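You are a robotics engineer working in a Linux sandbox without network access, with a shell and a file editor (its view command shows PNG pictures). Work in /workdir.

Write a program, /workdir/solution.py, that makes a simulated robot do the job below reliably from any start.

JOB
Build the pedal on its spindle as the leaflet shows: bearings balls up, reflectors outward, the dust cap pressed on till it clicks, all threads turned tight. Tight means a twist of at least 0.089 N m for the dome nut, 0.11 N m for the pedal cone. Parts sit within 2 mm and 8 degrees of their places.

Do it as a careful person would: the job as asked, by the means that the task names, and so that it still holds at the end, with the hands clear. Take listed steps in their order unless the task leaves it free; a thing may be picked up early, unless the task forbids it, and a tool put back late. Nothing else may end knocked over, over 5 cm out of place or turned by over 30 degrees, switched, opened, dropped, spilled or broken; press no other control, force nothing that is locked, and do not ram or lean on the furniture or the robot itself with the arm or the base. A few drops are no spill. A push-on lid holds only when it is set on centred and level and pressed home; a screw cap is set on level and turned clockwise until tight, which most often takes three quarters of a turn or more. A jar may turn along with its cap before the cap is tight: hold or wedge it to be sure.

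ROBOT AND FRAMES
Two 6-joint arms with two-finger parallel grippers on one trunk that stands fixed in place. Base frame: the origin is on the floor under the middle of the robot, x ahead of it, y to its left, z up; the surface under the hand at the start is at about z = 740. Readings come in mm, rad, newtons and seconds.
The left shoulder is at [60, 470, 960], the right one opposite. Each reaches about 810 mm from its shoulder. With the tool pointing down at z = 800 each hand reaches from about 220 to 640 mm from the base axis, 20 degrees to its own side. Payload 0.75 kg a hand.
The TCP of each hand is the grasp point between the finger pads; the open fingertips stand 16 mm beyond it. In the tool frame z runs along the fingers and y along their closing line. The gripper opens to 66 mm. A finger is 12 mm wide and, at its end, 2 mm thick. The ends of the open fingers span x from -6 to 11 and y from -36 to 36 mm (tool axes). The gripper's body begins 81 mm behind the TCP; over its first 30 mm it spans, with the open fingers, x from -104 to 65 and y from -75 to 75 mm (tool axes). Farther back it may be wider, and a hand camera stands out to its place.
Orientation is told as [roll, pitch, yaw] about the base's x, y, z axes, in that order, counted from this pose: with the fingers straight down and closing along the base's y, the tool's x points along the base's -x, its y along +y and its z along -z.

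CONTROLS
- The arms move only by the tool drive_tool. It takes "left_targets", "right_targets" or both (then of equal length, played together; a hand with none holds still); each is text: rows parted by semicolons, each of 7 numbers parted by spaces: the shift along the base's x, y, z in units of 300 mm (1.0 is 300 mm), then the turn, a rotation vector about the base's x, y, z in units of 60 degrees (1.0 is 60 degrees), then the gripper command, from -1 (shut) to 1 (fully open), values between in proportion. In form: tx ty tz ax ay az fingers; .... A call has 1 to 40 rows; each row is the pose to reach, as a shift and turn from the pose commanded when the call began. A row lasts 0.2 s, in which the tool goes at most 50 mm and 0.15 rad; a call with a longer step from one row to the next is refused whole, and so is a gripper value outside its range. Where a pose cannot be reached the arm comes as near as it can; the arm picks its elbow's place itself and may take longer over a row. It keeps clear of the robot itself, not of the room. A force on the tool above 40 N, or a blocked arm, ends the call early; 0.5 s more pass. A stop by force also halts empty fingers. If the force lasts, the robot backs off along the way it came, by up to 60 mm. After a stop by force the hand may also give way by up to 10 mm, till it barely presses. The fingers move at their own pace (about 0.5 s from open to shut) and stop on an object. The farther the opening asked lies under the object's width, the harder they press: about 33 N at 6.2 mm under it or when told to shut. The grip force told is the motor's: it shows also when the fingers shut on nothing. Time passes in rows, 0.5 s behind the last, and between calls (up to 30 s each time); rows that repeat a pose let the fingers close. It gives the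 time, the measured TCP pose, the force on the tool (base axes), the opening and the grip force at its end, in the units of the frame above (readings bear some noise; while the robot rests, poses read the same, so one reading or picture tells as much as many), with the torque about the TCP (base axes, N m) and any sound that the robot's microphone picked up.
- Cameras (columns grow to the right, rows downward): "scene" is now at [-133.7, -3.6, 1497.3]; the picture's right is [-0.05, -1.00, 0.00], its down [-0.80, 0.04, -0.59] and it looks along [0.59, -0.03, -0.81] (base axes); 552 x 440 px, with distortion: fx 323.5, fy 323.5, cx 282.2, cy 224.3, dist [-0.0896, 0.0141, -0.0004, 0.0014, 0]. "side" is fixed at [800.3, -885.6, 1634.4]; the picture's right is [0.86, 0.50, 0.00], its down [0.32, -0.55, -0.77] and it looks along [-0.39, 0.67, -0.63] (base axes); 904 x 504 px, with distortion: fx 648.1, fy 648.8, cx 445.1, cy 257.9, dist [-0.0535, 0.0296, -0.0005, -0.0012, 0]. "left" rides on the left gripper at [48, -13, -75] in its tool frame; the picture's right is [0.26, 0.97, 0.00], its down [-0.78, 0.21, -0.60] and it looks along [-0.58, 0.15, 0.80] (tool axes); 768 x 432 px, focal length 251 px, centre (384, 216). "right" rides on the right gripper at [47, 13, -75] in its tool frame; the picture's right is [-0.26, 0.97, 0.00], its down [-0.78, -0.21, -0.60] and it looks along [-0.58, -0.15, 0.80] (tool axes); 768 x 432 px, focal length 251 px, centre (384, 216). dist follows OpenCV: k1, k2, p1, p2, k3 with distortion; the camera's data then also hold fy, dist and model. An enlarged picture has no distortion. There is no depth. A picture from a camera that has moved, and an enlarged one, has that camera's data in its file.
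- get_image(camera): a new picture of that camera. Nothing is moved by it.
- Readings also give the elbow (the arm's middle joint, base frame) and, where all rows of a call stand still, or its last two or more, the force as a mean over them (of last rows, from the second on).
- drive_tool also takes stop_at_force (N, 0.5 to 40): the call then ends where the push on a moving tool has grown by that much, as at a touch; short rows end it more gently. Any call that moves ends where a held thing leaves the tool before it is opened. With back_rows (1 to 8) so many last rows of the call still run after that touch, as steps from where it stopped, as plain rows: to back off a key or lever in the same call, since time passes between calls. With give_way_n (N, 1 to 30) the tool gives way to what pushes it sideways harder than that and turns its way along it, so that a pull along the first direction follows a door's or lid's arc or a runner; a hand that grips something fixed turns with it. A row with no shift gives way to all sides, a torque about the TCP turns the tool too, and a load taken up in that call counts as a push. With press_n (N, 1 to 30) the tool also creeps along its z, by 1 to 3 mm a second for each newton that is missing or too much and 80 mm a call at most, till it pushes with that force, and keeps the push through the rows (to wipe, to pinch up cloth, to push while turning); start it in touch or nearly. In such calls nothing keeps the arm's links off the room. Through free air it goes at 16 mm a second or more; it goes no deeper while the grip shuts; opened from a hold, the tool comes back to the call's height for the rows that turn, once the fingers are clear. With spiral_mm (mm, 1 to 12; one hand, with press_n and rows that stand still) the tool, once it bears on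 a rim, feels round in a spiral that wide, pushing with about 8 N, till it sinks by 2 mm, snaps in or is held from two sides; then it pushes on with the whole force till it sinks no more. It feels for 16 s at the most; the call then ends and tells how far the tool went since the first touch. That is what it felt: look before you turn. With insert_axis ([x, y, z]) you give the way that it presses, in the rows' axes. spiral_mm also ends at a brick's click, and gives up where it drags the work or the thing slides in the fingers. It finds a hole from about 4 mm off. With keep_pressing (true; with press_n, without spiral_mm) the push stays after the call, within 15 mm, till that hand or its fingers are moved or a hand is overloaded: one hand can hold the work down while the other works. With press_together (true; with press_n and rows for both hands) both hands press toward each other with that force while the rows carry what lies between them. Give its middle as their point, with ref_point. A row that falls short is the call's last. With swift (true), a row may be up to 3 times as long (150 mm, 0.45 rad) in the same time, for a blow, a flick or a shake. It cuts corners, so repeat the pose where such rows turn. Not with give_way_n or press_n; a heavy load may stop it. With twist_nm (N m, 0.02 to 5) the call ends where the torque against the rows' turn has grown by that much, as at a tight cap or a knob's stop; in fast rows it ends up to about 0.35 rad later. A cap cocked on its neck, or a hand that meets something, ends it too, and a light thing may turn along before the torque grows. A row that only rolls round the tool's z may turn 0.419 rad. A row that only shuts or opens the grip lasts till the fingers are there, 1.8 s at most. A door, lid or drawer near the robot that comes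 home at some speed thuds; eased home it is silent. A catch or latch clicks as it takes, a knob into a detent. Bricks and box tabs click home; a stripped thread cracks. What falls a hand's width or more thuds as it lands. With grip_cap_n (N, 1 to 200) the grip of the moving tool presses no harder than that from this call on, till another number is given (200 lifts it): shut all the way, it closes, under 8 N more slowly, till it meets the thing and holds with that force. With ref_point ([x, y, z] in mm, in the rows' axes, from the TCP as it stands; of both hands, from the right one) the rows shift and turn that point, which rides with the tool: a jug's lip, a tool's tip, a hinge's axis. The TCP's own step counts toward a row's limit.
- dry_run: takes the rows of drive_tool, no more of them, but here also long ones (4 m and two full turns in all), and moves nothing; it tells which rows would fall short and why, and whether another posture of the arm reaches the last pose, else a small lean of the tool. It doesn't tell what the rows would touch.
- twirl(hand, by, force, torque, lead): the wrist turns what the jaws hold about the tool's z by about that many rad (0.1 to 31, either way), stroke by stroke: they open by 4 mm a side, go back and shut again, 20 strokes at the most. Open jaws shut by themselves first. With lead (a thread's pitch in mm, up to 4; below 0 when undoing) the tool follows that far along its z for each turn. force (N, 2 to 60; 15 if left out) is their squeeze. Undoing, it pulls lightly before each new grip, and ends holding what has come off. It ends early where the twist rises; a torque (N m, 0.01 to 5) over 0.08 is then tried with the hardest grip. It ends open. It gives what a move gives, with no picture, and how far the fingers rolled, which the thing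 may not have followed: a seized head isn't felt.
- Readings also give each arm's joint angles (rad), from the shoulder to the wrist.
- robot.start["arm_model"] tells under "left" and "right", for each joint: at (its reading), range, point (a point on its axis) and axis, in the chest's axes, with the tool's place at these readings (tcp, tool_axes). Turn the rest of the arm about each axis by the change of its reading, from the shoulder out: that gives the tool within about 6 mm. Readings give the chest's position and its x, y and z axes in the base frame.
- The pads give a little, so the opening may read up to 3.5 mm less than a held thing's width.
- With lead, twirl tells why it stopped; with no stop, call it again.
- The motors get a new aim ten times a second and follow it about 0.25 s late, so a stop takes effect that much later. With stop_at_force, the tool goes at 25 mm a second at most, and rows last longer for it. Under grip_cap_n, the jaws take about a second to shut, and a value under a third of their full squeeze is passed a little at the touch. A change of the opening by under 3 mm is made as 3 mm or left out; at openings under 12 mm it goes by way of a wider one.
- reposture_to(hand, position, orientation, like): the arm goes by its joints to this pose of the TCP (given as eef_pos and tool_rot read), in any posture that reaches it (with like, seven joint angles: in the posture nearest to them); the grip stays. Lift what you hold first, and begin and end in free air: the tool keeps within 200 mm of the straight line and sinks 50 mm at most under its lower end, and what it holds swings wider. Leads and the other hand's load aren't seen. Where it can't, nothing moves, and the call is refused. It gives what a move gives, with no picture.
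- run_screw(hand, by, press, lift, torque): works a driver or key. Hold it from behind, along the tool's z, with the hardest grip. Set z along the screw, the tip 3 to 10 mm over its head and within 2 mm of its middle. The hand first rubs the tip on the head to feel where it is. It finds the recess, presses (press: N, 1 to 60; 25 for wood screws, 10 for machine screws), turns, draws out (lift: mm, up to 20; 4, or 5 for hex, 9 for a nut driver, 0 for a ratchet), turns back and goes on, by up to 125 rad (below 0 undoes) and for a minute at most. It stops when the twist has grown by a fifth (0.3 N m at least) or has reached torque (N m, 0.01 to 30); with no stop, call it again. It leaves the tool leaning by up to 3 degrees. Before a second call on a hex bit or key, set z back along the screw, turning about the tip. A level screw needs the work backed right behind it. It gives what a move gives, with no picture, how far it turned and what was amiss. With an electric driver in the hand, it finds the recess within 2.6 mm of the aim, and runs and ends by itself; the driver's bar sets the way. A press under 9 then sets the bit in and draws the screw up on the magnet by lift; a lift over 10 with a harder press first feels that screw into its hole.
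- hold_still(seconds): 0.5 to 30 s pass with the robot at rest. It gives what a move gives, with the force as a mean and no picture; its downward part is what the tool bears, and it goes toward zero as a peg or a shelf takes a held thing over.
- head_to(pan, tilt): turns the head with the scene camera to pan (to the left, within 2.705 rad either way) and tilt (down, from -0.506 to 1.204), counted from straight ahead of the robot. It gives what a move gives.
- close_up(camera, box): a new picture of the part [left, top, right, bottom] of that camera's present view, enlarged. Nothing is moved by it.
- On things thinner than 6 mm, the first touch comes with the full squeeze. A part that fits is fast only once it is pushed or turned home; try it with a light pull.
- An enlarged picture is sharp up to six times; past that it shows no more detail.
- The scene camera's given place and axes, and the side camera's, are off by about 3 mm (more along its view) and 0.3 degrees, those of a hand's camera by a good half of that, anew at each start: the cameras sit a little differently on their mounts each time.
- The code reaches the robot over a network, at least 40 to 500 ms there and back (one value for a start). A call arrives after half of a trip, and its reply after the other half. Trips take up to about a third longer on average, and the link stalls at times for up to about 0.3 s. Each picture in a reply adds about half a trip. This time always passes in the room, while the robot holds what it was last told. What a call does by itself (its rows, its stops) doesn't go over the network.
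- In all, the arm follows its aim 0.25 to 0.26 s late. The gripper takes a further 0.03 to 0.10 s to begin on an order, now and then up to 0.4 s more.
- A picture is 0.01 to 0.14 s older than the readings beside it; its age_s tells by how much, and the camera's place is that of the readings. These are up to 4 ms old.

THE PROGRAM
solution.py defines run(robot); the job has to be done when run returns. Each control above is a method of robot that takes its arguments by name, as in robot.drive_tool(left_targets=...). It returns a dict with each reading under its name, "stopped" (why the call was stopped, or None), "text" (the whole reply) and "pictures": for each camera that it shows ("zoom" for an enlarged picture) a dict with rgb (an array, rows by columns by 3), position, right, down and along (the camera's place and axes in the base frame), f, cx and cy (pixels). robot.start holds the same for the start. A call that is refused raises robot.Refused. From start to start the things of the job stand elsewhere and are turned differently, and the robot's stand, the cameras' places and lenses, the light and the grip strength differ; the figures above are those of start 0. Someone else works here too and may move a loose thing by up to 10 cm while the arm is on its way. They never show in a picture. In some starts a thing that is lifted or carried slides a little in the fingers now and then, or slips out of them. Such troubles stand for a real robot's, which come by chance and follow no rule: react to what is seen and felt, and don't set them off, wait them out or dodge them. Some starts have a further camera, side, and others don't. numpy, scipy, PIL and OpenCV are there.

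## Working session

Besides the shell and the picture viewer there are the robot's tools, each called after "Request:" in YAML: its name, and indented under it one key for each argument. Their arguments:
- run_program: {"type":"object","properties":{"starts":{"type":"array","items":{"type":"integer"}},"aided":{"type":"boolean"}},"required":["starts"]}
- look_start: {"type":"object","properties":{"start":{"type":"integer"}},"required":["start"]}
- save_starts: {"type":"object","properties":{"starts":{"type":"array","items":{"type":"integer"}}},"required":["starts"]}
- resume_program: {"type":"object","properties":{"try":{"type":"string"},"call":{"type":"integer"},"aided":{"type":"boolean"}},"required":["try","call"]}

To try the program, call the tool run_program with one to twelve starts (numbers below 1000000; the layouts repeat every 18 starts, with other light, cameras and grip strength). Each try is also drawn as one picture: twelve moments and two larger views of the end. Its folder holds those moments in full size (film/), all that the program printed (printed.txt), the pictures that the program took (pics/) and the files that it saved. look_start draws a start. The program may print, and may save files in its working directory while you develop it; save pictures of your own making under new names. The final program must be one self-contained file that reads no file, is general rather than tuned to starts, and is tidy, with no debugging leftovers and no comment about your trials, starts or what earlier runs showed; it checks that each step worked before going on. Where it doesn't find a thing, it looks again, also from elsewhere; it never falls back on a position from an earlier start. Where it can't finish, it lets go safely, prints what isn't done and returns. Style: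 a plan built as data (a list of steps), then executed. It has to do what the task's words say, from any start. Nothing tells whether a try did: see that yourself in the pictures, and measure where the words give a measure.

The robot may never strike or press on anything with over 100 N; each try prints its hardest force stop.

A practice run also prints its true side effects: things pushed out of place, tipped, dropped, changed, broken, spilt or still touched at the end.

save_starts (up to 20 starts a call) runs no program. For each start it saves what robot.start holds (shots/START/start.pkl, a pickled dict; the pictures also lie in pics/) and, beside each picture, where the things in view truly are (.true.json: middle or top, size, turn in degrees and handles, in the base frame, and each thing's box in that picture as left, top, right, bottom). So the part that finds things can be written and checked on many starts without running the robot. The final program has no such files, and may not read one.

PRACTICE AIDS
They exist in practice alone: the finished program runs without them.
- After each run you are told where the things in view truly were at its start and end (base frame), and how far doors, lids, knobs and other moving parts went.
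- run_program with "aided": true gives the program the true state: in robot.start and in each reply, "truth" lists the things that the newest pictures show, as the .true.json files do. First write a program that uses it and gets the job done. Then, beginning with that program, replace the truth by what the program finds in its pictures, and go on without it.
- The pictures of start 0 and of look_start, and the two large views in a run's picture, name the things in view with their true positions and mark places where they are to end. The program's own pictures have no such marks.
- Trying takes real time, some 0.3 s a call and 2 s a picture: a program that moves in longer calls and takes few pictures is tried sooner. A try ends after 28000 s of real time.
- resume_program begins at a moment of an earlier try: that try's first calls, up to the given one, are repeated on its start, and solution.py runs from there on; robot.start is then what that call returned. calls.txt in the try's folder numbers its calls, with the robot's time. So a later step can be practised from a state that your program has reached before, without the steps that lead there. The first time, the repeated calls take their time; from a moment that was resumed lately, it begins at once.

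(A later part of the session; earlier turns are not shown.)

```bash
cd /workdir && cat src/30_fit.py
```

```text
# ---------------------------------------------------------------- fitting shapes to pictures

class Picture:
    """An undistorted picture with maps of its edges."""

    def __init__(self, data):
        self.rgb, self.f, self.centre = data["rgb"], data["f"], np.array([data["cx"], data["cy"]])
        self.size = np.array(self.rgb.shape[1::-1])
        u, _, vt = np.linalg.svd(np.array([data["right"], data["down"], data["along"]]).T)
        self.told = pose(data["position"], u @ vt)
        self.light = np.log(self.rgb.astype(np.float32) + 20)
        self.tensor = self._tensor(self.light, 1.1)
        self.responses = {}

    @staticmethod
    def _tensor(light, blur):
        smooth = cv2.GaussianBlur(light, (0, 0), blur)
        gx, gy = (cv2.Sobel(smooth, cv2.CV_32F, i, 1 - i, scale=1 / 8) for i in (1, 0))
        return np.dstack([(gx * gx).sum(2), (gx * gy).sum(2), (gy * gy).sum(2)])

    @staticmethod
    def _strength(tensor, nx, ny):
        """The contrast of edges whose normal is near (nx, ny)."""
        across = tensor[..., 0] * nx * nx + 2 * tensor[..., 1] * nx * ny + tensor[..., 2] * ny * ny
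        along = tensor[..., 0] + tensor[..., 2] - across
        return np.sqrt(np.maximum(across - 5 * along, 0))

    @cached_property
    def colours(self):
        """For each material, how well each pixel fits it, from 0 to 1; a rim of zeros is added."""
        features = self.light @ np.float32([[1 / 3, 1, 0], [1 / 3, -1, 1], [1 / 3, 0, -1]]) - np.float32([5.05, 0.15, 0.25])
        wood = features[np.all(abs(features) < (0.7, 0.15, 0.14), axis=2)]
        features -= np.median(np.vstack([wood[::9], np.zeros((500, 3))]), axis=0)
        odds = np.array([np.exp(-0.5 * np.sum(((features - m[:3]) / m[3:]) ** 2, 2)) for m in MATERIALS])
        rivals = odds[WOOD] + odds[RED] + 0.02
        return np.pad([odd / (rivals + odd * (material > RED)) for material, odd in enumerate(odds)], ((0, 0), (1, 1), (1, 1)))

    def lookup(self, maps, layers, pixels, shrink=1):
        """Values at these pixels in maps that have a rim and may be shrunken."""
        spots = np.clip((pixels + 0.5) / shrink + 1, 0, np.array(maps.shape[:0:-1]) - 1).astype(int)
        return maps[layers, spots[..., 1], spots[..., 0]]

    def project(self, points):
        """Pixels of points in the camera's axes."""
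        return self.f * points[..., :2] / np.maximum(points[..., 2:], 1e-3) + self.centre

    def shows(self, pixels, margin=3):
        return np.all((pixels > margin) & (pixels < self.size - 1 - margin), axis=-1)

    def crossings(self, pixels, normals, reach, keep=5):
        """Offsets along the normals, and clearness from 0 to 1, of the best edges near each pixel."""
        offsets = np.arange(-reach - 1, reach + 2, dtype=float)
        tangents = normals[:, ::-1] * [1, -1]
        tensor = 0
        for aside in (-2, 0, 2):
            spots = (pixels + aside * tangents)[:, None] + offsets[:, None] * normals[:, None]
            tensor = tensor + cv2.remap(self.tensor, spots.astype(np.float32), None, cv2.INTER_LINEAR) / 3
        profile = self._strength(tensor, normals[:, :1], normals[:, 1:])
        before, here, after = profile[:, :-2], profile[:, 1:-1], profile[:, 2:]
        clear = np.where((here > before) & (here >= after), here ** 2 / (here ** 2 + 0.03 ** 2), 0)
        fine = offsets[1:-1] + np.clip(0.5 * (after - before) / np.maximum(2 * here - before - after, 1e-6), -0.5, 0.5)
        best = np.argsort(-clear * np.exp(-0.5 * (fine / reach) ** 2), axis=1)[:, :keep]
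        return np.take_along_axis(fine, best, 1), np.take_along_axis(clear, best, 1)

    def response(self, shrink):
        """For eight directions, how much an edge near each pixel of a shrunken picture stands out."""
        if shrink not in self.responses:
            small = cv2.resize(self.light, None, fx=1 / shrink, fy=1 / shrink, interpolation=cv2.INTER_AREA)
            tensor, layers = self._tensor(small, 0.8), []
            for angle in np.arange(8) * np.pi / 8:
                strength = self._strength(tensor, float(np.cos(angle)), float(np.sin(angle)))
                clear = strength ** 2 / (strength ** 2 + (0.04 * shrink ** 0.5) ** 2)
                layers.append(cv2.GaussianBlur(clear, (0, 0), 0.8) - 0.5 * cv2.GaussianBlur(clear, (0, 0), 5))
            self.responses[shrink] = np.pad(layers, ((0, 0), (1, 1), (1, 1)))
        return self.responses[shrink]

    def edginess(self, pixels, normals, shrink):
        directions = np.round(np.arctan2(normals[:, 1], normals[:, 0]) * 8 / np.pi).astype(int) % 8
        return self.lookup(self.response(shrink), directions, pixels, shrink)


@dataclass(eq=False)
class Sight:
    """Pictures taken from one camera pose, with the bodies that ride along and block the view."""
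    pictures: list
    pose: np.ndarray
    spread: np.ndarray = None
    riders: list = field(default_factory=list)

    def samples(self, body, picture, others=()):
        """The body's edge samples in plain view: points, pixels, pixel normals and weights."""
        eye = self.pose[:3, 3]
        points, tangents, weights = body.shape.outline(carry(inverse(body.pose), eye))
        points, tangents = carry(body.pose, points), tangents @ body.pose[:3, :3].T
        back = inverse(self.pose)
        local = carry(back, points)
        pixels = picture.project(local)
        chosen = np.flatnonzero((weights > 0) & (local[:, 2] > 12) & picture.shows(pixels))
        chosen = chosen[~self.hidden(points[chosen], [body, *others])]
        along = picture.project(carry(back, points[chosen] + 0.1 * tangents[chosen])) - pixels[chosen]
        weights = weights[chosen] * np.minimum(1, norm(along, axis=1) * 10 * body.shape.step / 4)
        return points[chosen], pixels[chosen], unit(along)[:, ::-1] * [1, -1], weights, chosen

    def faces(self, body, others=()):
        """The body's coloured samples in plain view, but for steel that mirrors the table: points and materials."""
        faces = body.shape.faces
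        points, normals, materials = carry(body.pose, faces[:, :3]), faces[:, 3:6] @ body.pose[:3, :3].T, faces[:, 6].astype(int)
        rays = unit(self.pose[:3, 3] - points)
        facing = np.sum(rays * normals, 1)
        mirrors = (materials == STEEL) & (2 * facing * normals[:, 2] < rays[:, 2])
        chosen = (facing > 0.15) & ~mirrors & ~self.hidden(points, [body, *others])
        return points[chosen], materials[chosen]

    def pixels(self, picture, points):
        return picture.project(carry(inverse(self.pose), points))

    def likeness(self, body, others=(), weights=None):
        """How well the last picture has the body's colours, from 0 to 1; a map may weigh its pixels."""
        picture = self.pictures[-1]
        points, materials = self.faces(body, others)
        pixels = self.pixels(picture, points)
        fits = picture.lookup(picture.colours, materials, pixels) * (1 if weights is None else picture.lookup(weights, 0, pixels))
        return fits.sum() / (picture.shows(pixels, -1).sum() + 0.5)

    def brightness(self, points, bodies):
        """The last picture's log brightness at those of the points that are in plain view."""
        picture = self.pictures[-1]
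        pixels = self.pixels(picture, points)
        columns, rows = np.int32(pixels[picture.shows(pixels) & ~self.hidden(points, bodies)]).T
        return cv2.GaussianBlur(picture.light.mean(2), (0, 0), 2)[rows, columns]

    def hidden(self, points, bodies):
        hidden = np.zeros(len(points), bool)
        for body in {id(b): b for b in bodies}.values():
            hidden |= body.hides(points, self.pose[:3, 3])
        local = carry(inverse(self.pose), points)
        for rider in self.riders:
            hidden |= rider.hides(local, np.zeros(3))
        return hidden

    def pixel_rates(self, picture, points):
        """How the pixels of points move as the points move: N x 2 x 3."""
        local = carry(inverse(self.pose), points)
        axes = self.pose[:3, :3].T
        return picture.f / local[:, 2, None, None] * (axes[:2] - (local[:, :2] / local[:, 2:])[:, :, None] * axes[2])


def doubt(across, up, tilt, yaw):
    """The covariance of a pose that may be off by so many mm and degrees."""
    return np.diag(np.maximum([across, across, up, tilt * DEG, tilt * DEG, yaw * DEG], 1e-4) ** 2)


def doubt_at(covariance, lever):
    """A pose's covariance, told for an origin that lies farther on by the lever."""
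    shift = np.eye(6)
    shift[:3, 3:] = np.cross(lever, np.eye(3))
    return shift @ covariance @ shift.T


def twist_rates(rates, points, origin):
    """Extends rates by a point's shift to rates by a twist about the origin."""
    arms = (points - origin).reshape(len(points), *[1] * (rates.ndim - 2), 3)
    return np.concatenate([rates, np.cross(arms, rates)], -1)


def fit(sights, bodies, others=(), reaches=(12, 6, 3), priors=None, free=None):
    """Refines the sights and bodies that have a spread, and rates each body's support from 0 to 1.

    Returns the covariance of each of them.
    """
    free = free or [item for item in [*sights, *bodies] if item.spread is not None]
    column = {item: 6 * k for k, item in enumerate(free)}
    means = {item: (priors or {}).get(item, item.pose) for item in free}
    stiffness = block_diag(np.zeros((0, 0)), *[np.linalg.inv(item.spread) for item in free])
    everything = [*bodies, *others]
    system = stiffness
    for reach in reaches:
        blocks = []
        for sight, (index, body) in itertools.product(sights, enumerate(bodies)):
            for picture in sight.pictures:
                points, pixels, normals, weights, _ = sight.samples(body, picture, everything)
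                if len(points):
                    slopes = np.einsum("ni,nij->nj", normals, sight.pixel_rates(picture, points))
                    rows = np.zeros((len(points), len(stiffness)))
                    for item, sign in ((body, 1), (sight, -1)):
                        if item in column:
                            rows[:, column[item]:column[item] + 6] = sign * twist_rates(slopes, points, item.pose[:3, 3])
                    blocks.append((rows, weights, np.full(len(points), index), norm(slopes, axis=1), *picture.crossings(pixels, normals, reach)))
        if not blocks:
            for body in bodies:
                body.support = 0.0
            break
        rows, weights, owners, scales, offsets, clear = (np.concatenate(part) for part in zip(*blocks))
        drift = np.concatenate([difference(item.pose, means[item]) for item in free] + [np.zeros(0)])
        step = np.zeros(len(stiffness))
        for width in np.geomspace(reach / 2, max(reach / 5, 1.0), 6):
            odds = clear * np.exp(-0.5 * ((offsets - (rows @ step)[:, None]) / width) ** 2)
            total = odds.sum(1) + 1e-9
            trust = weights * total / (total + 0.25) / (width ** 2 + (0.25 * scales) ** 2)
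            system = rows.T @ (rows * trust[:, None]) + stiffness
            step = np.linalg.solve(system, rows.T @ (trust * (odds * offsets).sum(1) / total) - stiffness @ drift)
        for item, k in column.items():
            item.pose = nudged(item.pose, step[k:k + 6])
        match = (np.sqrt(clear) * np.exp(-0.5 * ((offsets - (rows @ step)[:, None]) / 1.8) ** 2)).max(1)
        for index, body in enumerate(bodies):
            mine = weights * (owners == index)
            body.support = float(mine @ match / (mine.sum() + 2))
    covariance = np.linalg.inv(system)
    return {item: covariance[k:k + 6, k:k + 6] for item, k in column.items()}


def search(sight, bodies, mover, others=(), count=2500, keep=3):
    """Likely poses of the mover, a body or the sight itself, within about twice its spread."""
    random = np.random.default_rng(0)
    origin, layers = mover.pose[:3, 3], []
    for picture in sight.pictures:
        found = [sight.samples(body, picture, [*bodies, *others])[:4] for body in bodies]
        points, pixels, normals, weights = (np.concatenate(part) for part in zip(*found))
        if len(points) > 5:
            some = slice(None, None, 1 + len(points) // 260)
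            rates = twist_rates(sight.pixel_rates(picture, points[some]), points[some], origin)
            layers.append((picture, pixels[some], rates * (-1 if mover is sight else 1), normals[some], weights[some]))
    if not layers:
        return [mover.pose]
    stiffness = np.linalg.inv(mover.spread)
    metric = sum(np.einsum("nij,nik->jk", rates, rates) / len(rates) for _, _, rates, _, _ in layers) / len(layers)
    travel = np.sqrt(np.trace(metric @ mover.spread))

    def rate(twists, shrink):
        total = -0.012 * np.sum(twists @ stiffness * twists, 1)
        for picture, pixels, rates, normals, weights in layers:
            spots = (pixels.ravel() + twists @ rates.reshape(-1, 6).T).reshape(len(twists), -1, 2)
            total = total + picture.edginess(spots, normals, shrink) @ weights / weights.sum() / len(layers)
        return total

    def distinct(twists, scores, number, apart):
        chosen = []
        for k in np.argsort(-scores)[:400]:
            if all((twists[k] - c) @ metric @ (twists[k] - c) > apart ** 2 for c in chosen):
                chosen.append(twists[k])
                if len(chosen) == number:
                    break
        return np.array(chosen)

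    shrink = 4 if travel > 30 else 2
    twists = 1.15 * random.normal(size=(count, 6)) @ np.linalg.cholesky(mover.spread).T
    twists[0] = 0
    for width in (2.5, 1.5, 0.9):
        seeds = distinct(twists, rate(twists, shrink), 12, 2.5 * shrink)
        jitter = np.linalg.cholesky(np.linalg.inv(metric / (0.6 * width * shrink) ** 2 + 4 * stiffness))
        twists = np.vstack([seeds, np.repeat(seeds, count // 30, 0) + random.normal(size=(len(seeds) * (count // 30), 6)) @ jitter.T])
    return [nudged(mover.pose, t) for t in distinct(twists, rate(twists, 2), keep, 2.5 * shrink)]


def settle_on(sight, bodies, mover, others=(), keep=3):
    """Puts the mover at the best of its likely poses, and tells the bodies' support there."""
    start, tried = mover.pose, []
    for candidate in search(sight, bodies, mover, others, keep=keep):
        mover.pose = candidate
        fit([sight], bodies, others, (8, 4, 3), {mover: start}, [mover])
        drift = difference(mover.pose, start)
        supports = [body.support for body in bodies]
        tried.append((np.mean(supports) - 0.003 * drift @ np.linalg.solve(mover.spread, drift), mover.pose, supports))
    _, mover.pose, supports = max(tried, key=lambda outcome: outcome[0])
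    for body, support in zip(bodies, supports):
        body.support = support
    return np.mean(supports)
```

```bash
cd /workdir && cat src/40_arm.py
```

```text
# ---------------------------------------------------------------- the arms

FLANGE = ry(-np.pi / 2) @ TOOL_DOWN
JOINT_LOW = np.array([-2.6, -1.2, 0.62, -1.5, 0.22, -2.85])
JOINT_HIGH = np.array([2.6, 1.16, 2.65, 1.5, 2.1, 2.85])
FULL_OPENING = 66.0
FINGER_TIP = 16.5
GRIPPER = gripper_shape()
COMPLIANCE = 1 / np.array([130e3, 265e3, 230e3, 120e3, 120e3, 15e3])
FINGERS = {side: finger_shape(side) for side in (1, -1)}


class Trouble(Exception):
    """A step did not go as it should."""


def expect(stopped):
    if stopped:
        raise Trouble(stopped)


def fingers_at(opening):
    """Both fingers, in the tool's axes."""
    return [Body(shape, pose((0, side * opening / 2, 0))) for side, shape in FINGERS.items()]


def enlarged(robot, camera, lens, points):
    """An enlarged picture that holds these points, which are given in the camera's axes."""
    pixels = np.clip(lens.project(points), 0, lens.size)
    low, high = pixels.min(0), pixels.max(0)
    half = lens.size * max(1 / 6, *((high - low) / lens.size)) / 2
    middle = np.clip((low + high) / 2, half, lens.size - half)
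    box = [int(round(value)) for value in (*(middle - half), *(middle + half))]
    return Picture(robot.close_up(camera=camera, box=box)["pictures"]["zoom"])


class Linkage:
    """An arm's geometry, and a filter that learns how the real hand strays from the one it reads."""

    # joint offsets, sag under load, twist of the hand, shift of the table, twist at this posture
    SPREAD = np.r_[[0.025] * 6, [0.02] * 4, [1.5] * 3, [0.01] * 3, [6, 6, 3], [0.8] * 3, [0.005] * 3]

    def __init__(self, shoulder):
        self.shoulder = np.array(shoulder, float)
        self.errors = np.zeros(len(self.SPREAD))
        self.doubt = np.diag(self.SPREAD ** 2)
        self.posture = np.zeros(6)

    def forward(self, q):
        upper = rz(q[0]) @ ry(q[1])
        fore = upper @ ry(q[2] - np.pi / 2)
        hand = fore @ rx(q[3]) @ ry(q[4]) @ rx(q[5])
        return pose(self.shoulder + upper @ [60, 0, 300] + 300 * fore[:, 0] + 200 * hand[:, 0], hand @ FLANGE)

    def wrist(self, frame):
        return frame[:3, 3] - 200 * frame[:3, 2] - self.shoulder

    def joints(self, frame):
        wrist, upper = self.wrist(frame), np.hypot(60, 300)
        span, waist = norm(wrist), np.arctan2(wrist[1], wrist[0])
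        rise = np.arcsin(wrist[2] / span)
        upper_rise = rise + np.arccos(min(1, (upper ** 2 + span ** 2 - 300 ** 2) / (2 * upper * span)))
        fore_rise = rise - np.arccos(min(1, (300 ** 2 + span ** 2 - upper ** 2) / (600 * span)))
        lift = np.arctan2(300, 60) - upper_rise
        m = (rz(waist) @ ry(-fore_rise)).T @ frame[:3, :3] @ FLANGE.T
        return np.array([waist, lift, np.pi / 2 - fore_rise - lift, np.arctan2(m[1, 0], -m[2, 0]),
                         np.arccos(np.clip(m[0, 0], -1, 1)), np.arctan2(m[0, 1], m[0, 2])])

    def jacobian(self, q, point=(0, 0, 0)):
        """The twist of a point of the hand for each joint's turn."""
        upper = rz(q[0]) @ ry(q[1])
        fore = upper @ ry(q[2] - np.pi / 2)
        hand, elbow = self.forward(q), self.shoulder + upper @ [60, 0, 300]
        axes = np.array([UP, upper[:, 1], upper[:, 1], fore[:, 0], fore @ rx(q[3])[:, 1], hand[:3, 2]])
        pivots = np.array([self.shoulder] * 2 + [elbow] + [elbow + 300 * fore[:, 0]] * 3)
        return np.c_[np.cross(axes, carry(hand, point) - pivots), axes].T

    def loads(self, q):
        """How hard gravity pulls at each joint, from about -1 to 1."""
        return -self.jacobian(q, (0, 0, -100))[2] / [500, 500, 300, 100, 100, 100]

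    def real(self, told, errors=None):
        e = self.errors if errors is None else errors
        q = self.joints(told)
        bent = self.forward(q + e[:6] + np.r_[0, e[6:10], 0] * self.loads(q)) @ inverse(self.forward(q)) @ told
        return nudged(shifted(bent @ nudged(np.eye(4), e[10:16]), e[16:19]), e[19:])

    def to_tell(self, real):
        told = real
        for _ in range(4):
            told = nudged(told, difference(real, self.real(told)))
        return told

    def _rates(self, told):
        here = self.real(told)
        return np.array([difference(self.real(told, self.errors + step), here) for step in np.diag(self.SPREAD / 100)]).T * 100 / self.SPREAD

    def foresee(self, told):
        """The real pose, and its covariance, after the arm has come to this reading."""
        q = self.joints(told)
        kept = np.r_[np.ones(19), np.full(6, np.exp(-0.05 - norm(q - self.posture)))]
        self.errors, self.posture = self.errors * kept, q
        self.doubt = self.doubt * np.outer(kept, kept) + np.diag((1 - kept ** 2) * self.SPREAD ** 2)
        rates = self._rates(told)
        return self.real(told), rates @ self.doubt @ rates.T

    def learn(self, told, real, covariance):
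        before = self.errors
        for _ in range(2):
            rates = self._rates(told)
            gain = self.doubt @ rates.T @ np.linalg.inv(rates @ self.doubt @ rates.T + covariance)
            self.errors = before + gain @ (difference(real, self.real(told)) + rates @ (self.errors - before))
        self.doubt = self.doubt - gain @ rates @ self.doubt

    def strain(self, real):
        """A cost that grows as the wrist straightens or the joints near their limits, and is infinite past them."""
        q = self.joints(real) - self.errors[:6]
        margins = np.minimum(q - JOINT_LOW, JOINT_HIGH - q)
        if margins.min() <= 0:
            return np.inf
        return np.exp(-margins / 0.12).sum() + 2 * np.exp(-(q[4] / 0.4) ** 2) + 0.06 * q[5] ** 2

    def eased(self, told, limit=590.0):
        """The pose, leant about the fingers as far as the arm needs to reach it."""
        for _ in range(40):
            wrist = self.wrist(told)
            if norm(wrist) <= limit + 0.5:
                break
            told = nudged(told, np.r_[0, 0, 0, unit(np.cross(told[:3, 2], wrist)) * min(0.1, (norm(wrist) - limit) / 200)])
        return told


class Bands:
    """Each joint sticks within a band about its aim. A filter learns where the bands lie."""

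    # a stray of the commanded pose, the bands' middles, their half widths
    SPREAD = np.r_[np.zeros(6), np.array([1, 8, 5, 2, 3, 1, 0.6, 4, 2.5, 1.2, 1.2, 0.8]) / 1000]

    def __init__(self, linkage):
        self.linkage = linkage
        self.errors, self.doubt = np.zeros(12), np.diag(self.SPREAD ** 2)

    def aim(self, q, ways=0):
        """Where to aim joints that are to come to q in these directions, or to stay there."""
        loads = self.linkage.loads(q)
        middle = loads * [0, 0.03, 0.006, 0.004, 0.004, 0] + self.errors[:6]
        half = [0.0024, 0.004, 0.006, 0.003, 0.0045, 0.0035] + abs(loads) * [0, 0.016, 0, 0, 0, 0] + self.errors[6:]
        return q - middle + ways * half

    def reset_stray(self, spread):
        self.doubt = block_diag(spread, self.doubt[6:, 6:])

    def learn(self, before, wanted, reached, ways):
        """Learns from a move through free air, and tells by which twist the commanded pose was off."""
        self.doubt += np.diag(self.SPREAD ** 2) * (0.004 + 0.2 * min(1, norm(wanted - before)))
        back, driven = np.linalg.pinv(self.linkage.jacobian(wanted)), abs(ways) == 1
        scatter = back @ doubt(0.35, 0.35, 0.09, 0.09) @ back.T + np.diag(self.SPREAD[6:12] / 3) ** 2
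        miss = reached - wanted - 0.7 * np.sqrt(np.diag(scatter)) * ways * (ways * (reached - before) < 0.0005)
        rates = np.c_[back, np.eye(6), -np.diag(ways)][driven]
        expected = rates @ self.doubt @ rates.T + scatter[driven][:, driven]
        gain, limit = self.doubt @ rates.T @ np.linalg.inv(expected), 3 * np.sqrt(np.diag(expected))
        step = gain @ np.clip(miss[driven], -limit, limit)
        self.errors = np.clip(self.errors + step[6:], -3.5 * self.SPREAD[6:], 3.5 * self.SPREAD[6:])
        self.doubt -= gain @ rates @ self.doubt
        return step[:6]


class Arm:
    """Moves one arm, allowing for its sag and friction."""

    def __init__(self, robot, name):
        self.robot, self.name, self.side = robot, name, 1 if name == "left" else -1
        self.linkage = Linkage((60, 470 * self.side, 960))
        self.sounds = ""
        self.note(robot.start)
        self.command = self.told
        self.lens = Picture(robot.start["pictures"][name])
        self.mount = self.told_mount = inverse(self.told) @ self.lens.told
        self.opening = FULL_OPENING
        self.bands = Bands(self.linkage)
        self.part = self.load = None        # what it holds, and its shape in the tool's axes
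        self.home = pose((300, 480 * self.side, 1010), TOOL_DOWN)

    def read(self, key):
        return np.array(self.reply[f"{self.name}_{key}"], float)

    def note(self, reply):
        self.reply = reply
        self.sounds += str(reply.get("heard") or "")
        self.told = pose(self.read("eef_pos"), Rotation.from_euler("xyz", self.read("tool_rot")).as_matrix() @ TOOL_DOWN)

    @property
    def q(self):
        return self.linkage.joints(self.told)

    @property
    def hand(self):
        return self.linkage.real(self.told)

    @property
    def gap(self):
        return float(self.read("finger_gap"))

    @property
    def twist(self):
        """The torque with which the wrist turns clockwise."""
        return -self.read("wrist_torque") @ self.told[:3, 2]

    def go_home(self):
        self.command = self.home
        self.bands.reset_stray(doubt(0, 0, 0, 0))
        self.note(self.robot.reposture_to(hand=self.name, position=list(self.home[:3, 3]), orientation=[0, 0, 0]))

    def take_over(self):
        """After a stop, the arm is aimed about where it stays put."""
        self.command = self.linkage.forward(self.bands.aim(self.q))
        self.bands.reset_stray(doubt(2, 4, 0.5, 0.3))

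    def drive(self, frames, opening=None, turn=0.147, **options):
        """Commands these poses in turn, then the opening. Tells why the arm stopped early, if it did."""
        dense, last = [], self.command
        for frame in frames:
            step = difference(frame, last)
            count = int(max(norm(step[:3]) / 49, norm(step[3:]) / turn)) + 1
            dense += [(nudged(last, step * (k + 1) / count), self.opening) for k in range(count)]
            last = frame
        if opening is not None:
            self.opening = float(np.clip(opening, 0, FULL_OPENING))
            dense.append((dense[-1][0], self.opening))
        for first in range(0, len(dense), 40):
            chunk = dense[first:first + 40]
            rows = [[*difference(frame, self.command) / np.repeat([300, 60 * DEG], 3), 2 * gap / FULL_OPENING - 1] for frame, gap in chunk]
            text = "; ".join(" ".join(f"{value:.6f}" for value in row) for row in rows)
            self.note(self.robot.drive_tool(**{f"{self.name}_targets": text}, **options))
            self.command = chunk[-1][0]
            stopped = self.reply["stopped"] or next((key for key in self.reply if "out of reach" in key), None)
            if stopped:
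                self.take_over()
                return stopped
        return None

    def follow(self, path, free=True, push=(0, 0, 0), **options):
        """Takes the joints along the path, against a push in N; free tells that nothing is touched on the way."""
        path = np.vstack([self.q, path])
        ways = np.clip(np.diff(path, axis=0) / 0.0003, -1, 1)
        if len(path) > 2:
            ways = np.vstack([0.8 * ways[0], ways])
        aims = [self.bands.aim(q, way) + COMPLIANCE * (np.array(push) @ self.linkage.jacobian(q, (0, 0, FINGER_TIP))[:3])
                for q, way in zip(path[-len(ways):], ways)]
        stopped = self.drive([self.linkage.forward(q) for q in aims], **options)
        if free and not stopped:
            self.command = nudged(self.command, self.bands.learn(path[0], path[-1], self.q, ways[-1]))
        return stopped

    def route(self, *goals):
        """The joints' path for a quick move by way of these poses."""
        linkage, path = self.linkage, [self.q]
        for goal in goals:
            start, end = path[-1], linkage.joints(linkage.eased(linkage.to_tell(linkage.eased(goal, 594)), 596))
            frames = linkage.forward(start), linkage.forward(end)
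            count = int(max(norm(frames[1][:3, 3] - frames[0][:3, 3]) / 32, max(abs(end - start)) / 0.13)) + 1
            for share in np.arange(1, count + 1) / count:
                frame = linkage.forward(start + share * (end - start))
                frame[:3, 3] = frames[0][:3, 3] + share * (frames[1][:3, 3] - frames[0][:3, 3])
                path.append(linkage.joints(linkage.eased(frame, 596)))
        path.insert(-1, 0.2 * path[-2] + 0.8 * path[-1])
        return path[1:]

    def glide(self, goal, pace=5.0, **options):
        """A slow, straight move; the pace is in mm a row."""
        start = self.hand
        way = difference(goal, start)
        count = int(max(norm(way[:3]), 150 * norm(way[3:])) / pace) + 1
        frames = [nudged(start, way * (k + 1) / count) for k in range(count)]
        return self.follow([self.linkage.joints(self.linkage.eased(self.linkage.to_tell(frame), 597)) for frame in frames], **options)

    def miss(self, goal, point):
        """The twist about a point of the hand that would bring the hand to the goal."""
        return difference(goal @ pose(point), self.hand @ pose(point))

    def trim(self, wanted, rates):
        """One small step with as few joints as will do, since each that moves adds its own scatter."""
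        steps = []
        for count in range(1, 7):
            for chosen in map(list, itertools.combinations(range(6), count)):
                step = np.zeros(6)
                step[chosen] = np.linalg.lstsq(rates[:, chosen], wanted, rcond=None)[0]
                steps.append((np.sum((rates @ step - wanted) ** 2) + 0.35 * (count + (2 in chosen)), step))
        return self.follow([self.q + min(steps, key=lambda option: option[0])[1]])

    def settle(self, goal, point=(0, 0, FINGER_TIP), across=0.6, up=0.8, tilt=0.9, tries=14):
        """Steps until a point of the hand is where the goal puts it; up counts along the shoulder's swing.

        Tells whether it was there from the first.
        """
        scale = np.diag(1 / np.array([across, across, up, tilt * DEG, tilt * DEG, 0.7 * DEG]))
        swing = self.linkage.jacobian(self.q, point)[:3, 1]
        scale[:2, 2] = -swing[:2] / swing[2] / across
        places = []
        for attempt in range(tries):
            shares = scale @ self.miss(goal, point)
            if max(norm(shares[:2]), abs(shares[2]), norm(shares[3:])) < 1 + 0.05 * attempt:
                return attempt == 0
            places.append(self.told[:3, 3])
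            if attempt > 4 and np.ptp(places[-6:], axis=0).max() < 0.4:
                break
            expect(self.trim(shares, scale @ self.linkage.jacobian(self.q, point)))
        return False

    def swung_up(self, hand, point, height):
        """The hand's pose when the shoulder alone has raised a point of it by this height."""
        q = self.linkage.joints(hand)
        q[1] += height / self.linkage.jacobian(q, point)[2, 1]
        return self.linkage.forward(q)

    def dip(self, point, depth):
        """Lowers a point of the hand by the shoulder alone, which keeps it best on its line. If held up, it pushes lightly."""
        level = carry(self.told, point)[2] - depth
        for more in (0.5, 3.0):
            left = carry(self.told, point)[2] - level
            if left > 1.5:
                expect(self.follow([self.linkage.joints(self.swung_up(self.told, point, -(left + more) * k / 3)) for k in (1, 2, 3)], free=False))

    def roll(self, angle, pace=0.4, sink=0.0, **options):
        """Turns the wrist alone, clockwise, by so many rad a row; the hand may sink as it turns."""
        count = int(abs(angle) / pace) + 1
        frames = [self.command @ pose((0, 0, share * sink), rz(share * angle)) for share in np.arange(1, count + 1) / count]
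        return self.drive(frames, turn=pace, **options)

    def set_fingers(self, opening, bearing=0.0):
        """Relaxes the joints first, or the fingers' jolt would set them sliding. The hand may bear down with so many N."""
        for _ in range(3):
            if not self.follow([self.q], free=False, push=-bearing * UP, opening=opening):
                return

    def picture(self, points=None):
        """A picture from the hand's camera, enlarged on these points if any are given."""
        if points is None:
            picture = Picture(self.robot.get_image(camera=self.name)["pictures"][self.name])
        else:
            picture = enlarged(self.robot, self.name, self.lens, carry(inverse(self.hand @ self.mount), points))
        told = picture.told @ inverse(self.told_mount)
        if norm(difference(told, self.told) * [1, 1, 1, 100, 100, 100]) > 0.7:
            self.told = told
        return picture

    def sight(self, pictures):
        """The hand camera's pictures, from where it is thought to be."""
        hand, covariance = self.linkage.foresee(self.told)
        riders = [body.moved(inverse(self.mount) @ body.pose) for body in fingers_at(self.gap) + [self.load] if body]
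        return Sight(pictures, hand @ self.mount, doubt_at(covariance, hand[:3, :3] @ self.mount[:3, 3]), riders)

    def align_camera(self):
        """Finds by the fingers' edges how the camera sits on the hand."""
        picture = self.picture(carry(self.hand, [(0, side * (self.gap / 2 + 17), 0) for side in FINGERS]))
        view = self.told_mount[:3, 2]
        spread = doubt(1.1, 1.1, 0.1, 0.1) + block_diag(6 * np.outer(view, view), np.zeros((3, 3)))
        sight = Sight([picture], self.told_mount, spread)
        if settle_on(sight, fingers_at(self.gap), sight) > 0.7:
            self.mount = sight.pose
```

```bash
cd /workdir && cat src/45_finding.py src/50_bench.py
```

```text
# ---------------------------------------------------------------- finding things

class Ground:
    """The table with the mats on it."""

    bodies = ()     # what else it is made of

    def __init__(self, mats=()):
        self.mats = list(mats)

    def spots(self, pitch):
        """A grid over it, as far as the arms reach."""
        return np.mgrid[190:700:pitch, -620:620:pitch, TABLE:TABLE + 1].reshape(3, -1).T

    def beyond(self, points):
        """The level way from the nearest mat to each point."""
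        ways = np.full(np.shape(points), 1e4)
        for mat in self.mats:
            local = carry(inverse(mat.pose), points)
            way = (local - np.clip(local, -MAT / 2, MAT / 2)) * (1, 1, 0) @ mat.pose[:3, :3].T
            ways = np.where((norm(way, axis=-1) < norm(ways, axis=-1))[..., None], way, ways)
        return ways

    def height(self, points):
        return TABLE + MAT[2] * (norm(self.beyond(points), axis=-1) == 0)

    def rested(self, shape, axes, spots):
        """Poses of the shape as it lies, turned so, at each spot; over the edge of a mat it leans."""
        corners = shape.corners @ axes.T
        foot = corners[corners[:, 2] < corners[:, 2].min() + 1]
        middle = np.r_[(corners.min(0) + corners.max(0))[:2] / 2, corners[:, 2].min()]
        ways = self.beyond(spots)
        distances, spans = norm(ways, axis=1), (unit(ways) @ (foot - middle).T).max(1)
        slopes = ((distances > 0) & (distances < spans)) * np.minimum(0.75, MAT[2] / np.maximum(distances + spans, 1))
        turns = Rotation.from_rotvec(np.cross(UP, unit(ways)) * np.arcsin(slopes)[:, None]).as_matrix()
        frames = np.tile(np.eye(4), (len(spots), 1, 1))
        frames[:, :3, :3] = turns @ axes
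        frames[:, :3, 3] = np.c_[spots[:, :2], self.height(spots) + spans * slopes] - turns @ middle
        return frames


class Ledges(Ground):
    """The level faces of the jig and the pedal, on which a part may land."""

    def __init__(self, bodies):
        super().__init__()
        self.bodies = bodies

    def spots(self, pitch):
        grid = carry(self.bodies[0].pose, np.mgrid[-65:66:pitch, -48:49:pitch, 0:1].reshape(3, -1).T)
        grid = np.vstack([grid + level * UP for level in LEDGES])
        under, over = (np.min([body.gap(grid + rise * UP) for body in self.bodies], axis=0) for rise in (-0.5, 2))
        return grid[(under < 0) & (over > 1.5)]

    def height(self, points):
        return points[:, 2]


class Finder:
    """Looks for shapes all over one picture, outside what is known already."""

    def __init__(self, sight, ground, known, fallen=False, phantoms=()):
        self.sight, self.picture, self.ground, self.known = sight, sight.pictures[-1], ground, list(known)
        self.fallen, self.phantoms = fallen, phantoms
        self.open = np.ones((1, *self.picture.colours.shape[1:]), np.float32)
        for body in self.known:
            if body not in (*ground.mats, *ground.bodies):
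                pixels = np.clip(sight.pixels(self.picture, body.corners), -5000, 5000)
                cv2.fillConvexPoly(self.open[0], cv2.convexHull(np.int32(pixels + 1.5)), 0.2)
        edges = [sight.samples(body, self.picture, self.known)[1:3] for body in (*ground.mats, *ground.bodies) if fallen]
        self.edges = KDTree(np.vstack([(1e4, 1e4)] + [pixels + normals[:, ::-1] * (k, -k) for pixels, normals in edges for k in range(-6, 7, 3)]))

    def spots(self, pitch):
        grid = self.ground.spots(pitch)
        return grid[self.picture.shows(self.sight.pixels(self.picture, grid))]

    def rate(self, shape, frames, pitch):
        """Rough scores for poses that are all turned about alike."""
        sight, picture = self.sight, self.picture
        body = Body(shape, pose(frames[:, :3, 3].mean(0), frames[0, :3, :3]))
        views = (inverse(sight.pose) @ frames @ inverse(body.pose))[:, :3].astype(np.float32)

        def pixels_of(points, chosen):
            return picture.project(np.float32(np.c_[points, np.ones(len(points))]) @ views[chosen].transpose(0, 2, 1))

        points, materials = sight.faces(body)
        pixels = pixels_of(points, slice(None))
        openness = picture.lookup(self.open, 0, pixels)
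        scores = (picture.lookup(picture.colours, materials, pixels) * openness).sum(1) / (len(points) + 0.5)
        best = np.argsort(-scores)[:1 + len(frames) // 6]
        points, _, normals, weights, _ = sight.samples(body, picture)
        some = slice(None, None, 1 + len(points) // 120)
        shrink = int(np.clip(0.6 * pitch * picture.f / norm(body.place - sight.pose[:3, 3]), 2, 8))
        edges = picture.edginess(pixels_of(points[some], best), normals[some], shrink) @ weights[some] / (weights[some].sum() + 1)
        scores[best] = scores[best] + 4 * np.maximum(edges, 0) * (0.3 + scores[best])
        return scores

    def starts(self, shape, rest, period, pitch, keep):
        """The best few distinct poses of the shape in one way of lying."""
        spots, rough, chosen = self.spots(pitch), [], []
        count = int(period * norm(np.ptp(shape.corners @ rest.T, axis=0)[:2]) / 3 / pitch) + 1
        for yaw in np.arange(count if len(spots) else 0) * period / count:
            frames = self.ground.rested(shape, rz(yaw) @ rest, spots)
            scores = self.rate(shape, frames, pitch)
            rough += [(scores[k], frames[k].copy()) for k in np.argsort(-scores)[:60]]
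        marks = shape.corners[::1 + len(shape.corners) // 12]
        for _, frame in sorted(rough, key=lambda entry: -entry[0]):
            if len(chosen) < keep and all(norm(carry(frame, marks) - carry(other, marks), axis=1).mean() > 1.7 * pitch for other in chosen):
                chosen.append(frame)
        return chosen

    def find(self, shape, period, sides=(), perches=()):
        """The shape at its likeliest pose: on one of the perches, else upright, on one of its sides or, if it has fallen, leaning."""
        for body in (self.refine(shape, frame, 1.0) for frame in perches):
            if body.support > max(0.22, 0.7 - self.sight.likeness(body, self.known, self.open)):
                return replace(body, support=body.support + 0.2)
        pitch = 2.0 + norm(shape.corners[:, :2], axis=1).max() / 16
        groups = [self.starts(shape, np.eye(3), period, pitch, 9)] + [self.starts(shape, side, WHOLE, pitch, 4) for side in sides]
        bodies = [self.refine(shape, frame, pitch) for frame in sum(groups, [])]
        level = [(frame, (0, 0)) for frame in sum(groups, [])]
        leant = [(frame, tilt) for group in groups[:2] for frame in group[:3] for tilt in polygon(0, 0, 0.7, 6) if self.fallen]
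        for starts, enough in ((level, 0.7), (leant, 0.55)):
            if self.ground.mats and max([body.support for body in bodies], default=0) < enough:
                bodies += [self.refine(shape, self.propped(Body(shape, frame), tilt), pitch, askew=True) for frame, tilt in starts]
        bodies.sort(key=lambda body: -body.support)
        return next((body for body in bodies if not self.clashes(body)), Body(shape, pose()))

    def propped(self, body, tilt):
        """The body's pose when it is tilted by this level turn and lifted clear, at the same place in the picture."""
        other = body.moved(pose(body.middle, turn([*tilt, 0])) @ pose(-body.middle) @ body.pose)
        ray, sunk = self.sight.pose[:3, 3] - body.middle, body.corners[:, 2].min() - other.corners[:, 2].min()
        frames = [shifted(other.pose, ray / ray[2] * (sunk + rise)) for rise in (0, 3, 6, 9, 12)]
        return next((frame for frame in frames if not self.clashes(body.moved(frame))), frames[0])

    def refine(self, shape, frame, pitch, askew=False):
        swing = pitch / norm(np.ptp(carry(frame, shape.corners), axis=0)[:2]) * 2 / DEG
        body = Body(shape, frame, doubt(pitch, 3, 12, swing) if askew else doubt(pitch, 0.2, 0.2, swing))
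        settle_on(self.sight, [body], body, self.known, keep=2)
        body.spread = fit([self.sight], [body], self.known, (3,), {body: frame})[body]
        denials = sum(norm(body.middle - phantom) < 10 for phantom in self.phantoms)
        body.support *= self.credit(body) * (0.9 if askew else 1) * 0.85 ** denials
        return body

    def credit(self, body):
        """Near 1 if the body is in view, has its colours and edges of its own, and stands out against the ground."""
        picture, pixels = self.picture, self.sight.pixels(self.picture, body.cloud)
        in_view = np.mean(picture.shows(pixels) & ~self.sight.hidden(body.cloud, self.known))
        ways = np.array(polygon(0, 0, 1, 24))
        rim = pixels[np.argmax(ways @ pixels.T, 1)] + 4 * ways
        rim = np.vstack([rim, (rim + np.roll(rim, 1, 0)) / 2])
        bare = picture.lookup(picture.colours, WOOD, rim) + picture.lookup(picture.colours, RED, rim)
        apart = 1 if self.ground.bodies else np.maximum(bare, 0.7 - picture.lookup(self.open, 0, rim)).mean()
        own = self.edges.query(self.sight.samples(body, picture)[1])[0] > 2.5
        return np.prod(np.minimum(1, (0.3 + in_view, 0.35 + apart, 0.2 + own.sum() / (len(own) + 1)))) * (0.3 + 0.7 * self.sight.likeness(body, self.known, self.open))

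    def clashes(self, body):
        core = np.vstack([body.cloud, (body.cloud + body.middle) / 2])
        return any(np.mean(other.gap(core) < -0.8) > 0.12 for other in self.known)

    def foreign(self):
        """Spots that show neither bare table nor a known thing, and all that lie beyond the table's near edge."""
        colours, spots = self.picture.colours, self.spots(6)
        plain = cv2.medianBlur(np.uint8(colours[WOOD] + colours[RED] + (self.open[0] < 1) > 0.3), 5)
        odd = self.picture.lookup(plain[None], 0, self.sight.pixels(self.picture, spots)) == 0
        standing = np.vstack([body.corners for body in self.known])
        halves = (spots @ way < (standing @ way).min() - margin for way in map(heading, np.arange(-25, 26) * DEG) for margin in range(0, 220, 4))
        return spots[odd | max(halves, key=lambda half: np.sum(odd[half & (spots[:, 0] > 220)] - 0.3))]


# ---------------------------------------------------------------- what is on the table

WORK_AREA = np.vstack([(470, 0, TABLE) + box(500, 1000, 0), (850, 0, TABLE + 270)])
FOUND = 0.42


class Bench:
    """What is known of the things on the table, and the looking that keeps it true."""

    def __init__(self, robot):
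        self.robot = robot
        self.arms = [Arm(robot, name) for name in ("left", "right")]
        self.lens = Picture(robot.start["pictures"]["scene"])
        self.ground, self.furniture, self.parts = Ground(), [Body(platform_shape(), pose())], []
        self.head = self.jig = self.foreign = None

    @property
    def fitted(self):
        return [part for part in self.parts if part.seat is not None]

    def bodies(self, *without):
        """Everything that stands on the table."""
        left_out = [*without, *(arm.part for arm in self.arms), *(part for part in self.parts if not part.found)]
        return [body for body in (self.jig, *self.ground.mats, *self.furniture, *self.parts) if body and body not in left_out]

    def glance(self, points):
        """The head camera's enlarged view of these points."""
        return Sight([enlarged(self.robot, "scene", self.lens, carry(inverse(self.head), points))], self.head)

    def survey(self):
        self.furniture, self.parts = self.furniture[:1], []
        for arm in self.arms:
            arm.go_home()
        for pan, tilt in ((0.0, 0.92), (0.2, 0.82), (-0.2, 1.0)):
            self.robot.head_to(pan=pan, tilt=tilt)
            self.head = Picture(self.robot.get_image(camera="scene")["pictures"]["scene"]).told
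            if self.find_landmarks():
                break
        else:
            raise Trouble("the jig and the two mats were not all found")
        for mat in self.ground.mats:
            sight = self.glance(carry(mat.pose, box(MAT[0] + 150, MAT[1] + 200, 90)))
            for kind, posts in dict(KIT)[mat.shape]:
                part = Part(kind.shape, mat.pose, name=kind.name, kind=kind, perches=[mat.pose @ pose(post) for post in posts])
                self.seek(part, sight)
                self.parts.append(part)
        self.foreign = KDTree(Finder(self.glance(WORK_AREA), self.ground, self.bodies(*self.furniture)).foreign())

    def find_landmarks(self):
        """Finds the jig, the mats and the leaflet, and by them corrects the head camera's pose."""
        whole, found, plain_mat = self.glance(WORK_AREA), [], mat_shape([], [])
        for shape, period in ((JIG.shape, HALF), (plain_mat, HALF), (plain_mat, HALF), (leaflet_shape(), WHOLE)):
            found.append(Finder(whole, Ground(), self.furniture + found).find(shape, period))
        if min(body.support for body in found) < 0.15:
            return False
        for k, shapes in enumerate(([JIG.shape], dict(KIT), dict(KIT))):
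            finder = Finder(self.glance(found[k].surroundings(25)), Ground(), self.furniture)
            options = [finder.refine(shape, found[k].pose @ upright(0, 0, 0, yaw), 3) for shape in shapes for yaw in (0, HALF)]
            found[k] = max(options, key=lambda body: body.support)
            whole.pictures.append(finder.picture)
        levelled = [upright(*body.place[:2], TABLE - body.shape.corners[:, 2].min(), yaw_of(body.pose)) for body in found]
        found = [body.moved(frame, doubt(5, 0, 0, 2)) for body, frame in zip(found, levelled)]
        whole.spread = doubt(3, 4, 0.3, 0.3)
        fit([whole], found, self.furniture, (6, 4, 3, 3))
        jig, *mats, leaflet = (body.moved() for body in found)
        if min(body.support for body in (jig, *mats)) < 0.5 or mats[0].shape is mats[1].shape:
            return False
        self.head, self.ground, self.jig = whole.pose, Ground(mats), Part(jig.shape, jig.pose, name=JIG.name, kind=JIG)
        self.furniture.append(leaflet)
        return True

    def match(self, part, sight):
        """The best match for the part in a picture."""
        def find(ground, fallen, sides, perches=()):
            finder = Finder(sight, ground, self.bodies(part), fallen, part.phantoms)
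            return finder.find(part.shape, part.kind.period, sides, perches)

        best = find(self.ground, False, (), part.perches)
        if best.support < 0.55 and (part.kind.sides or part.handled):
            best = find(self.ground, part.handled, part.kind.sides)
        if best.support < 0.55 and part.handled:
            other = find(Ledges([self.jig, *self.fitted]), True, part.kind.sides)
            best = max(best, replace(other, support=0.9 * other.support), key=lambda body: body.support)
        return best

    def seek(self, part, sight):
        """Looks for a part with the head camera: in this picture, else all over the table. Tells whether it is found."""
        areas = sorted(itertools.product((310, 560), (-400, -135, 135, 400), (TABLE,)), key=lambda middle: norm(middle - part.place))
        best = None
        for sight in itertools.chain([sight], (self.glance(middle + box(330, 350, 40)) for middle in areas)):
            body = self.match(part, sight)
            if 0.25 < body.support < 0.55:
                body = self.match(part, self.glance(body.surroundings(20)))
            best = body if best is None or body.support > best.support else best
            if best.support > FOUND:
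                break
        if best.support > 0.33:
            part.adopt(best)
        part.found = best.support > 0.33
        return part.found

    def landmark_at(self, frame, landmark, riders):
        """The landmark as the head camera finds it near this pose, partly hidden by what it carries."""
        screens = self.furniture + [part.moved(frame @ inverse(landmark.pose) @ part.pose) for part in riders]
        return Finder(self.glance(landmark.moved(frame).surroundings(25)), Ground(), screens).refine(landmark.shape, frame, 3)

    def track_landmarks(self):
        """Finds the jig and the mats anew with the head camera; what they carry goes with them."""
        for landmark in (self.jig, *self.ground.mats):
            riders = self.fitted if landmark is self.jig else [
                part for part in self.bodies(self.jig, *self.ground.mats, *self.furniture) if landmark.gap(part.place[None])[0] < 12]
            best = self.landmark_at(landmark.pose, landmark, riders)
            if best.support < 0.5:
                rough = Finder(self.glance(landmark.surroundings(130)), Ground(), self.furniture).find(landmark.shape, HALF)
                least = HALF * round((yaw_of(landmark.pose) - yaw_of(rough.pose)) / HALF)
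                for yaw, lead in ((least, 0), (least + HALF, 0.06)):
                    other = self.landmark_at(rough.pose @ upright(0, 0, 0, yaw), landmark, riders)
                    best = other if other.support > best.support + lead else best
            if best.support < 0.25:
                raise Trouble("the jig or a mat was not found")
            change = upright(*best.place[:2], landmark.place[2], yaw_of(best.pose)) @ inverse(landmark.pose)
            if norm(carry(change, landmark.corners) - landmark.corners, axis=1).max() > 2.5:
                for body in (landmark, *riders):
                    body.pose = change @ body.pose
                for part in riders:
                    part.perches = [change @ perch for perch in part.perches]

    def guide(self, step):
        """What the step's part goes on."""
        return min((part for part in self.fitted if part.kind is step.guide), key=lambda part: abs(part.seat[0, 3] - step.x), default=self.jig)

    def landmark_near(self, point):
        return min([self.jig, *self.ground.mats], key=lambda body: body.gap(point[None])[0])

    def look(self, arm, anchor, close=None, needed=0.3):
        """Takes a picture and a close one of these points, and finds by the anchor where the hand is."""
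        if arm.mount is arm.told_mount and not arm.load:
            arm.align_camera()
        sight, bodies = arm.sight([arm.picture()]), self.bodies()
        expected = sight.pose
        sight.spread = 2 * sight.spread
        if settle_on(sight, [anchor], sight, bodies) < 0.45:
            sight.pose = expected
        if close is not None:
            sight.pictures.append(arm.picture(carry(expected @ inverse(sight.pose), close)))
        aids = [body.moved(spread=doubt(1.5, 0.2, 0, 0.4)) for body in [self.jig, *self.ground.mats] if body is not anchor]
        aids += [part.moved(spread=doubt(0.3, 0.15, 0.2, 1)) for part in self.fitted if anchor is self.jig]
        covariance = fit([sight], [anchor, *aids], bodies, (6, 3, 3), {sight: expected})[sight]
        if anchor.support < needed:
            raise Trouble(f"the {anchor.name or 'mat'} is not where it was")
        if anchor.support > 0.45:
            hand = sight.pose @ inverse(arm.mount)
            arm.linkage.learn(arm.told, hand, doubt_at(covariance, hand[:3, 3] - sight.pose[:3, 3]))
        sight.pose, sight.spread = arm.hand @ arm.mount, None
        return sight

    def refit(self, sight, part, spread, turns=1):
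        """The part as it best fits the close picture; several turns of it may be tried."""
        sight, middle = replace(sight, pictures=sight.pictures[-1:]), pose(part.shape.bounds[0])
        if not part.kind.period:
            unturned = np.eye(6) - 0.99 * block_diag(np.zeros((3, 3)), np.outer(part.pose[:3, 2], part.pose[:3, 2]))
            turns, spread = 1, unturned @ spread @ unturned
        starts = [part.pose @ middle @ upright(0, 0, 0, k * part.kind.period / turns) @ inverse(middle) for k in range(turns)]
        best = max((part.moved(start, spread) for start in starts), key=lambda body: settle_on(sight, [body], body, self.bodies(part)))
        best.spread = fit([sight], [best], self.bodies(part), (3,), {best: part.pose} if turns == 1 else None)[best]
        return best

    def study(self, arm, part, afresh):
        """Looks at a part on the table from the hand, and corrects its pose."""
        if part is self.jig:
            self.look(arm, part)
            return
        sight = self.look(arm, self.landmark_near(part.place), part.surroundings(14 if afresh else 7), 0)
        best = self.refit(sight, part, part.spread + doubt(2.5, 0.7, 0.4, 3), 4 if afresh and part.kind.radius < 30 else 1)
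        if best.support < 0.55 and afresh:
            best = max(best, self.match(part, sight), key=lambda body: body.support * (norm(body.place - part.place) < 120))
        if best.support < FOUND:
            part.phantoms.append(part.middle)
            raise Trouble(f"the {part.name} is not where it was")
        part.adopt(best)
        if afresh and part.kind.mouth and unit(carry(inverse(part.pose), sight.pose[:3, 3]) - part.kind.mouth[0][0])[2] > 0.5:
            inside, beside = (sight.brightness(carry(part.pose, points), self.bodies()) for points in part.kind.mouth)
            if min(len(inside), len(beside)) > 5:
                part.note_ends(np.mean(abs(inside - np.median(beside))) < 0.12)
```

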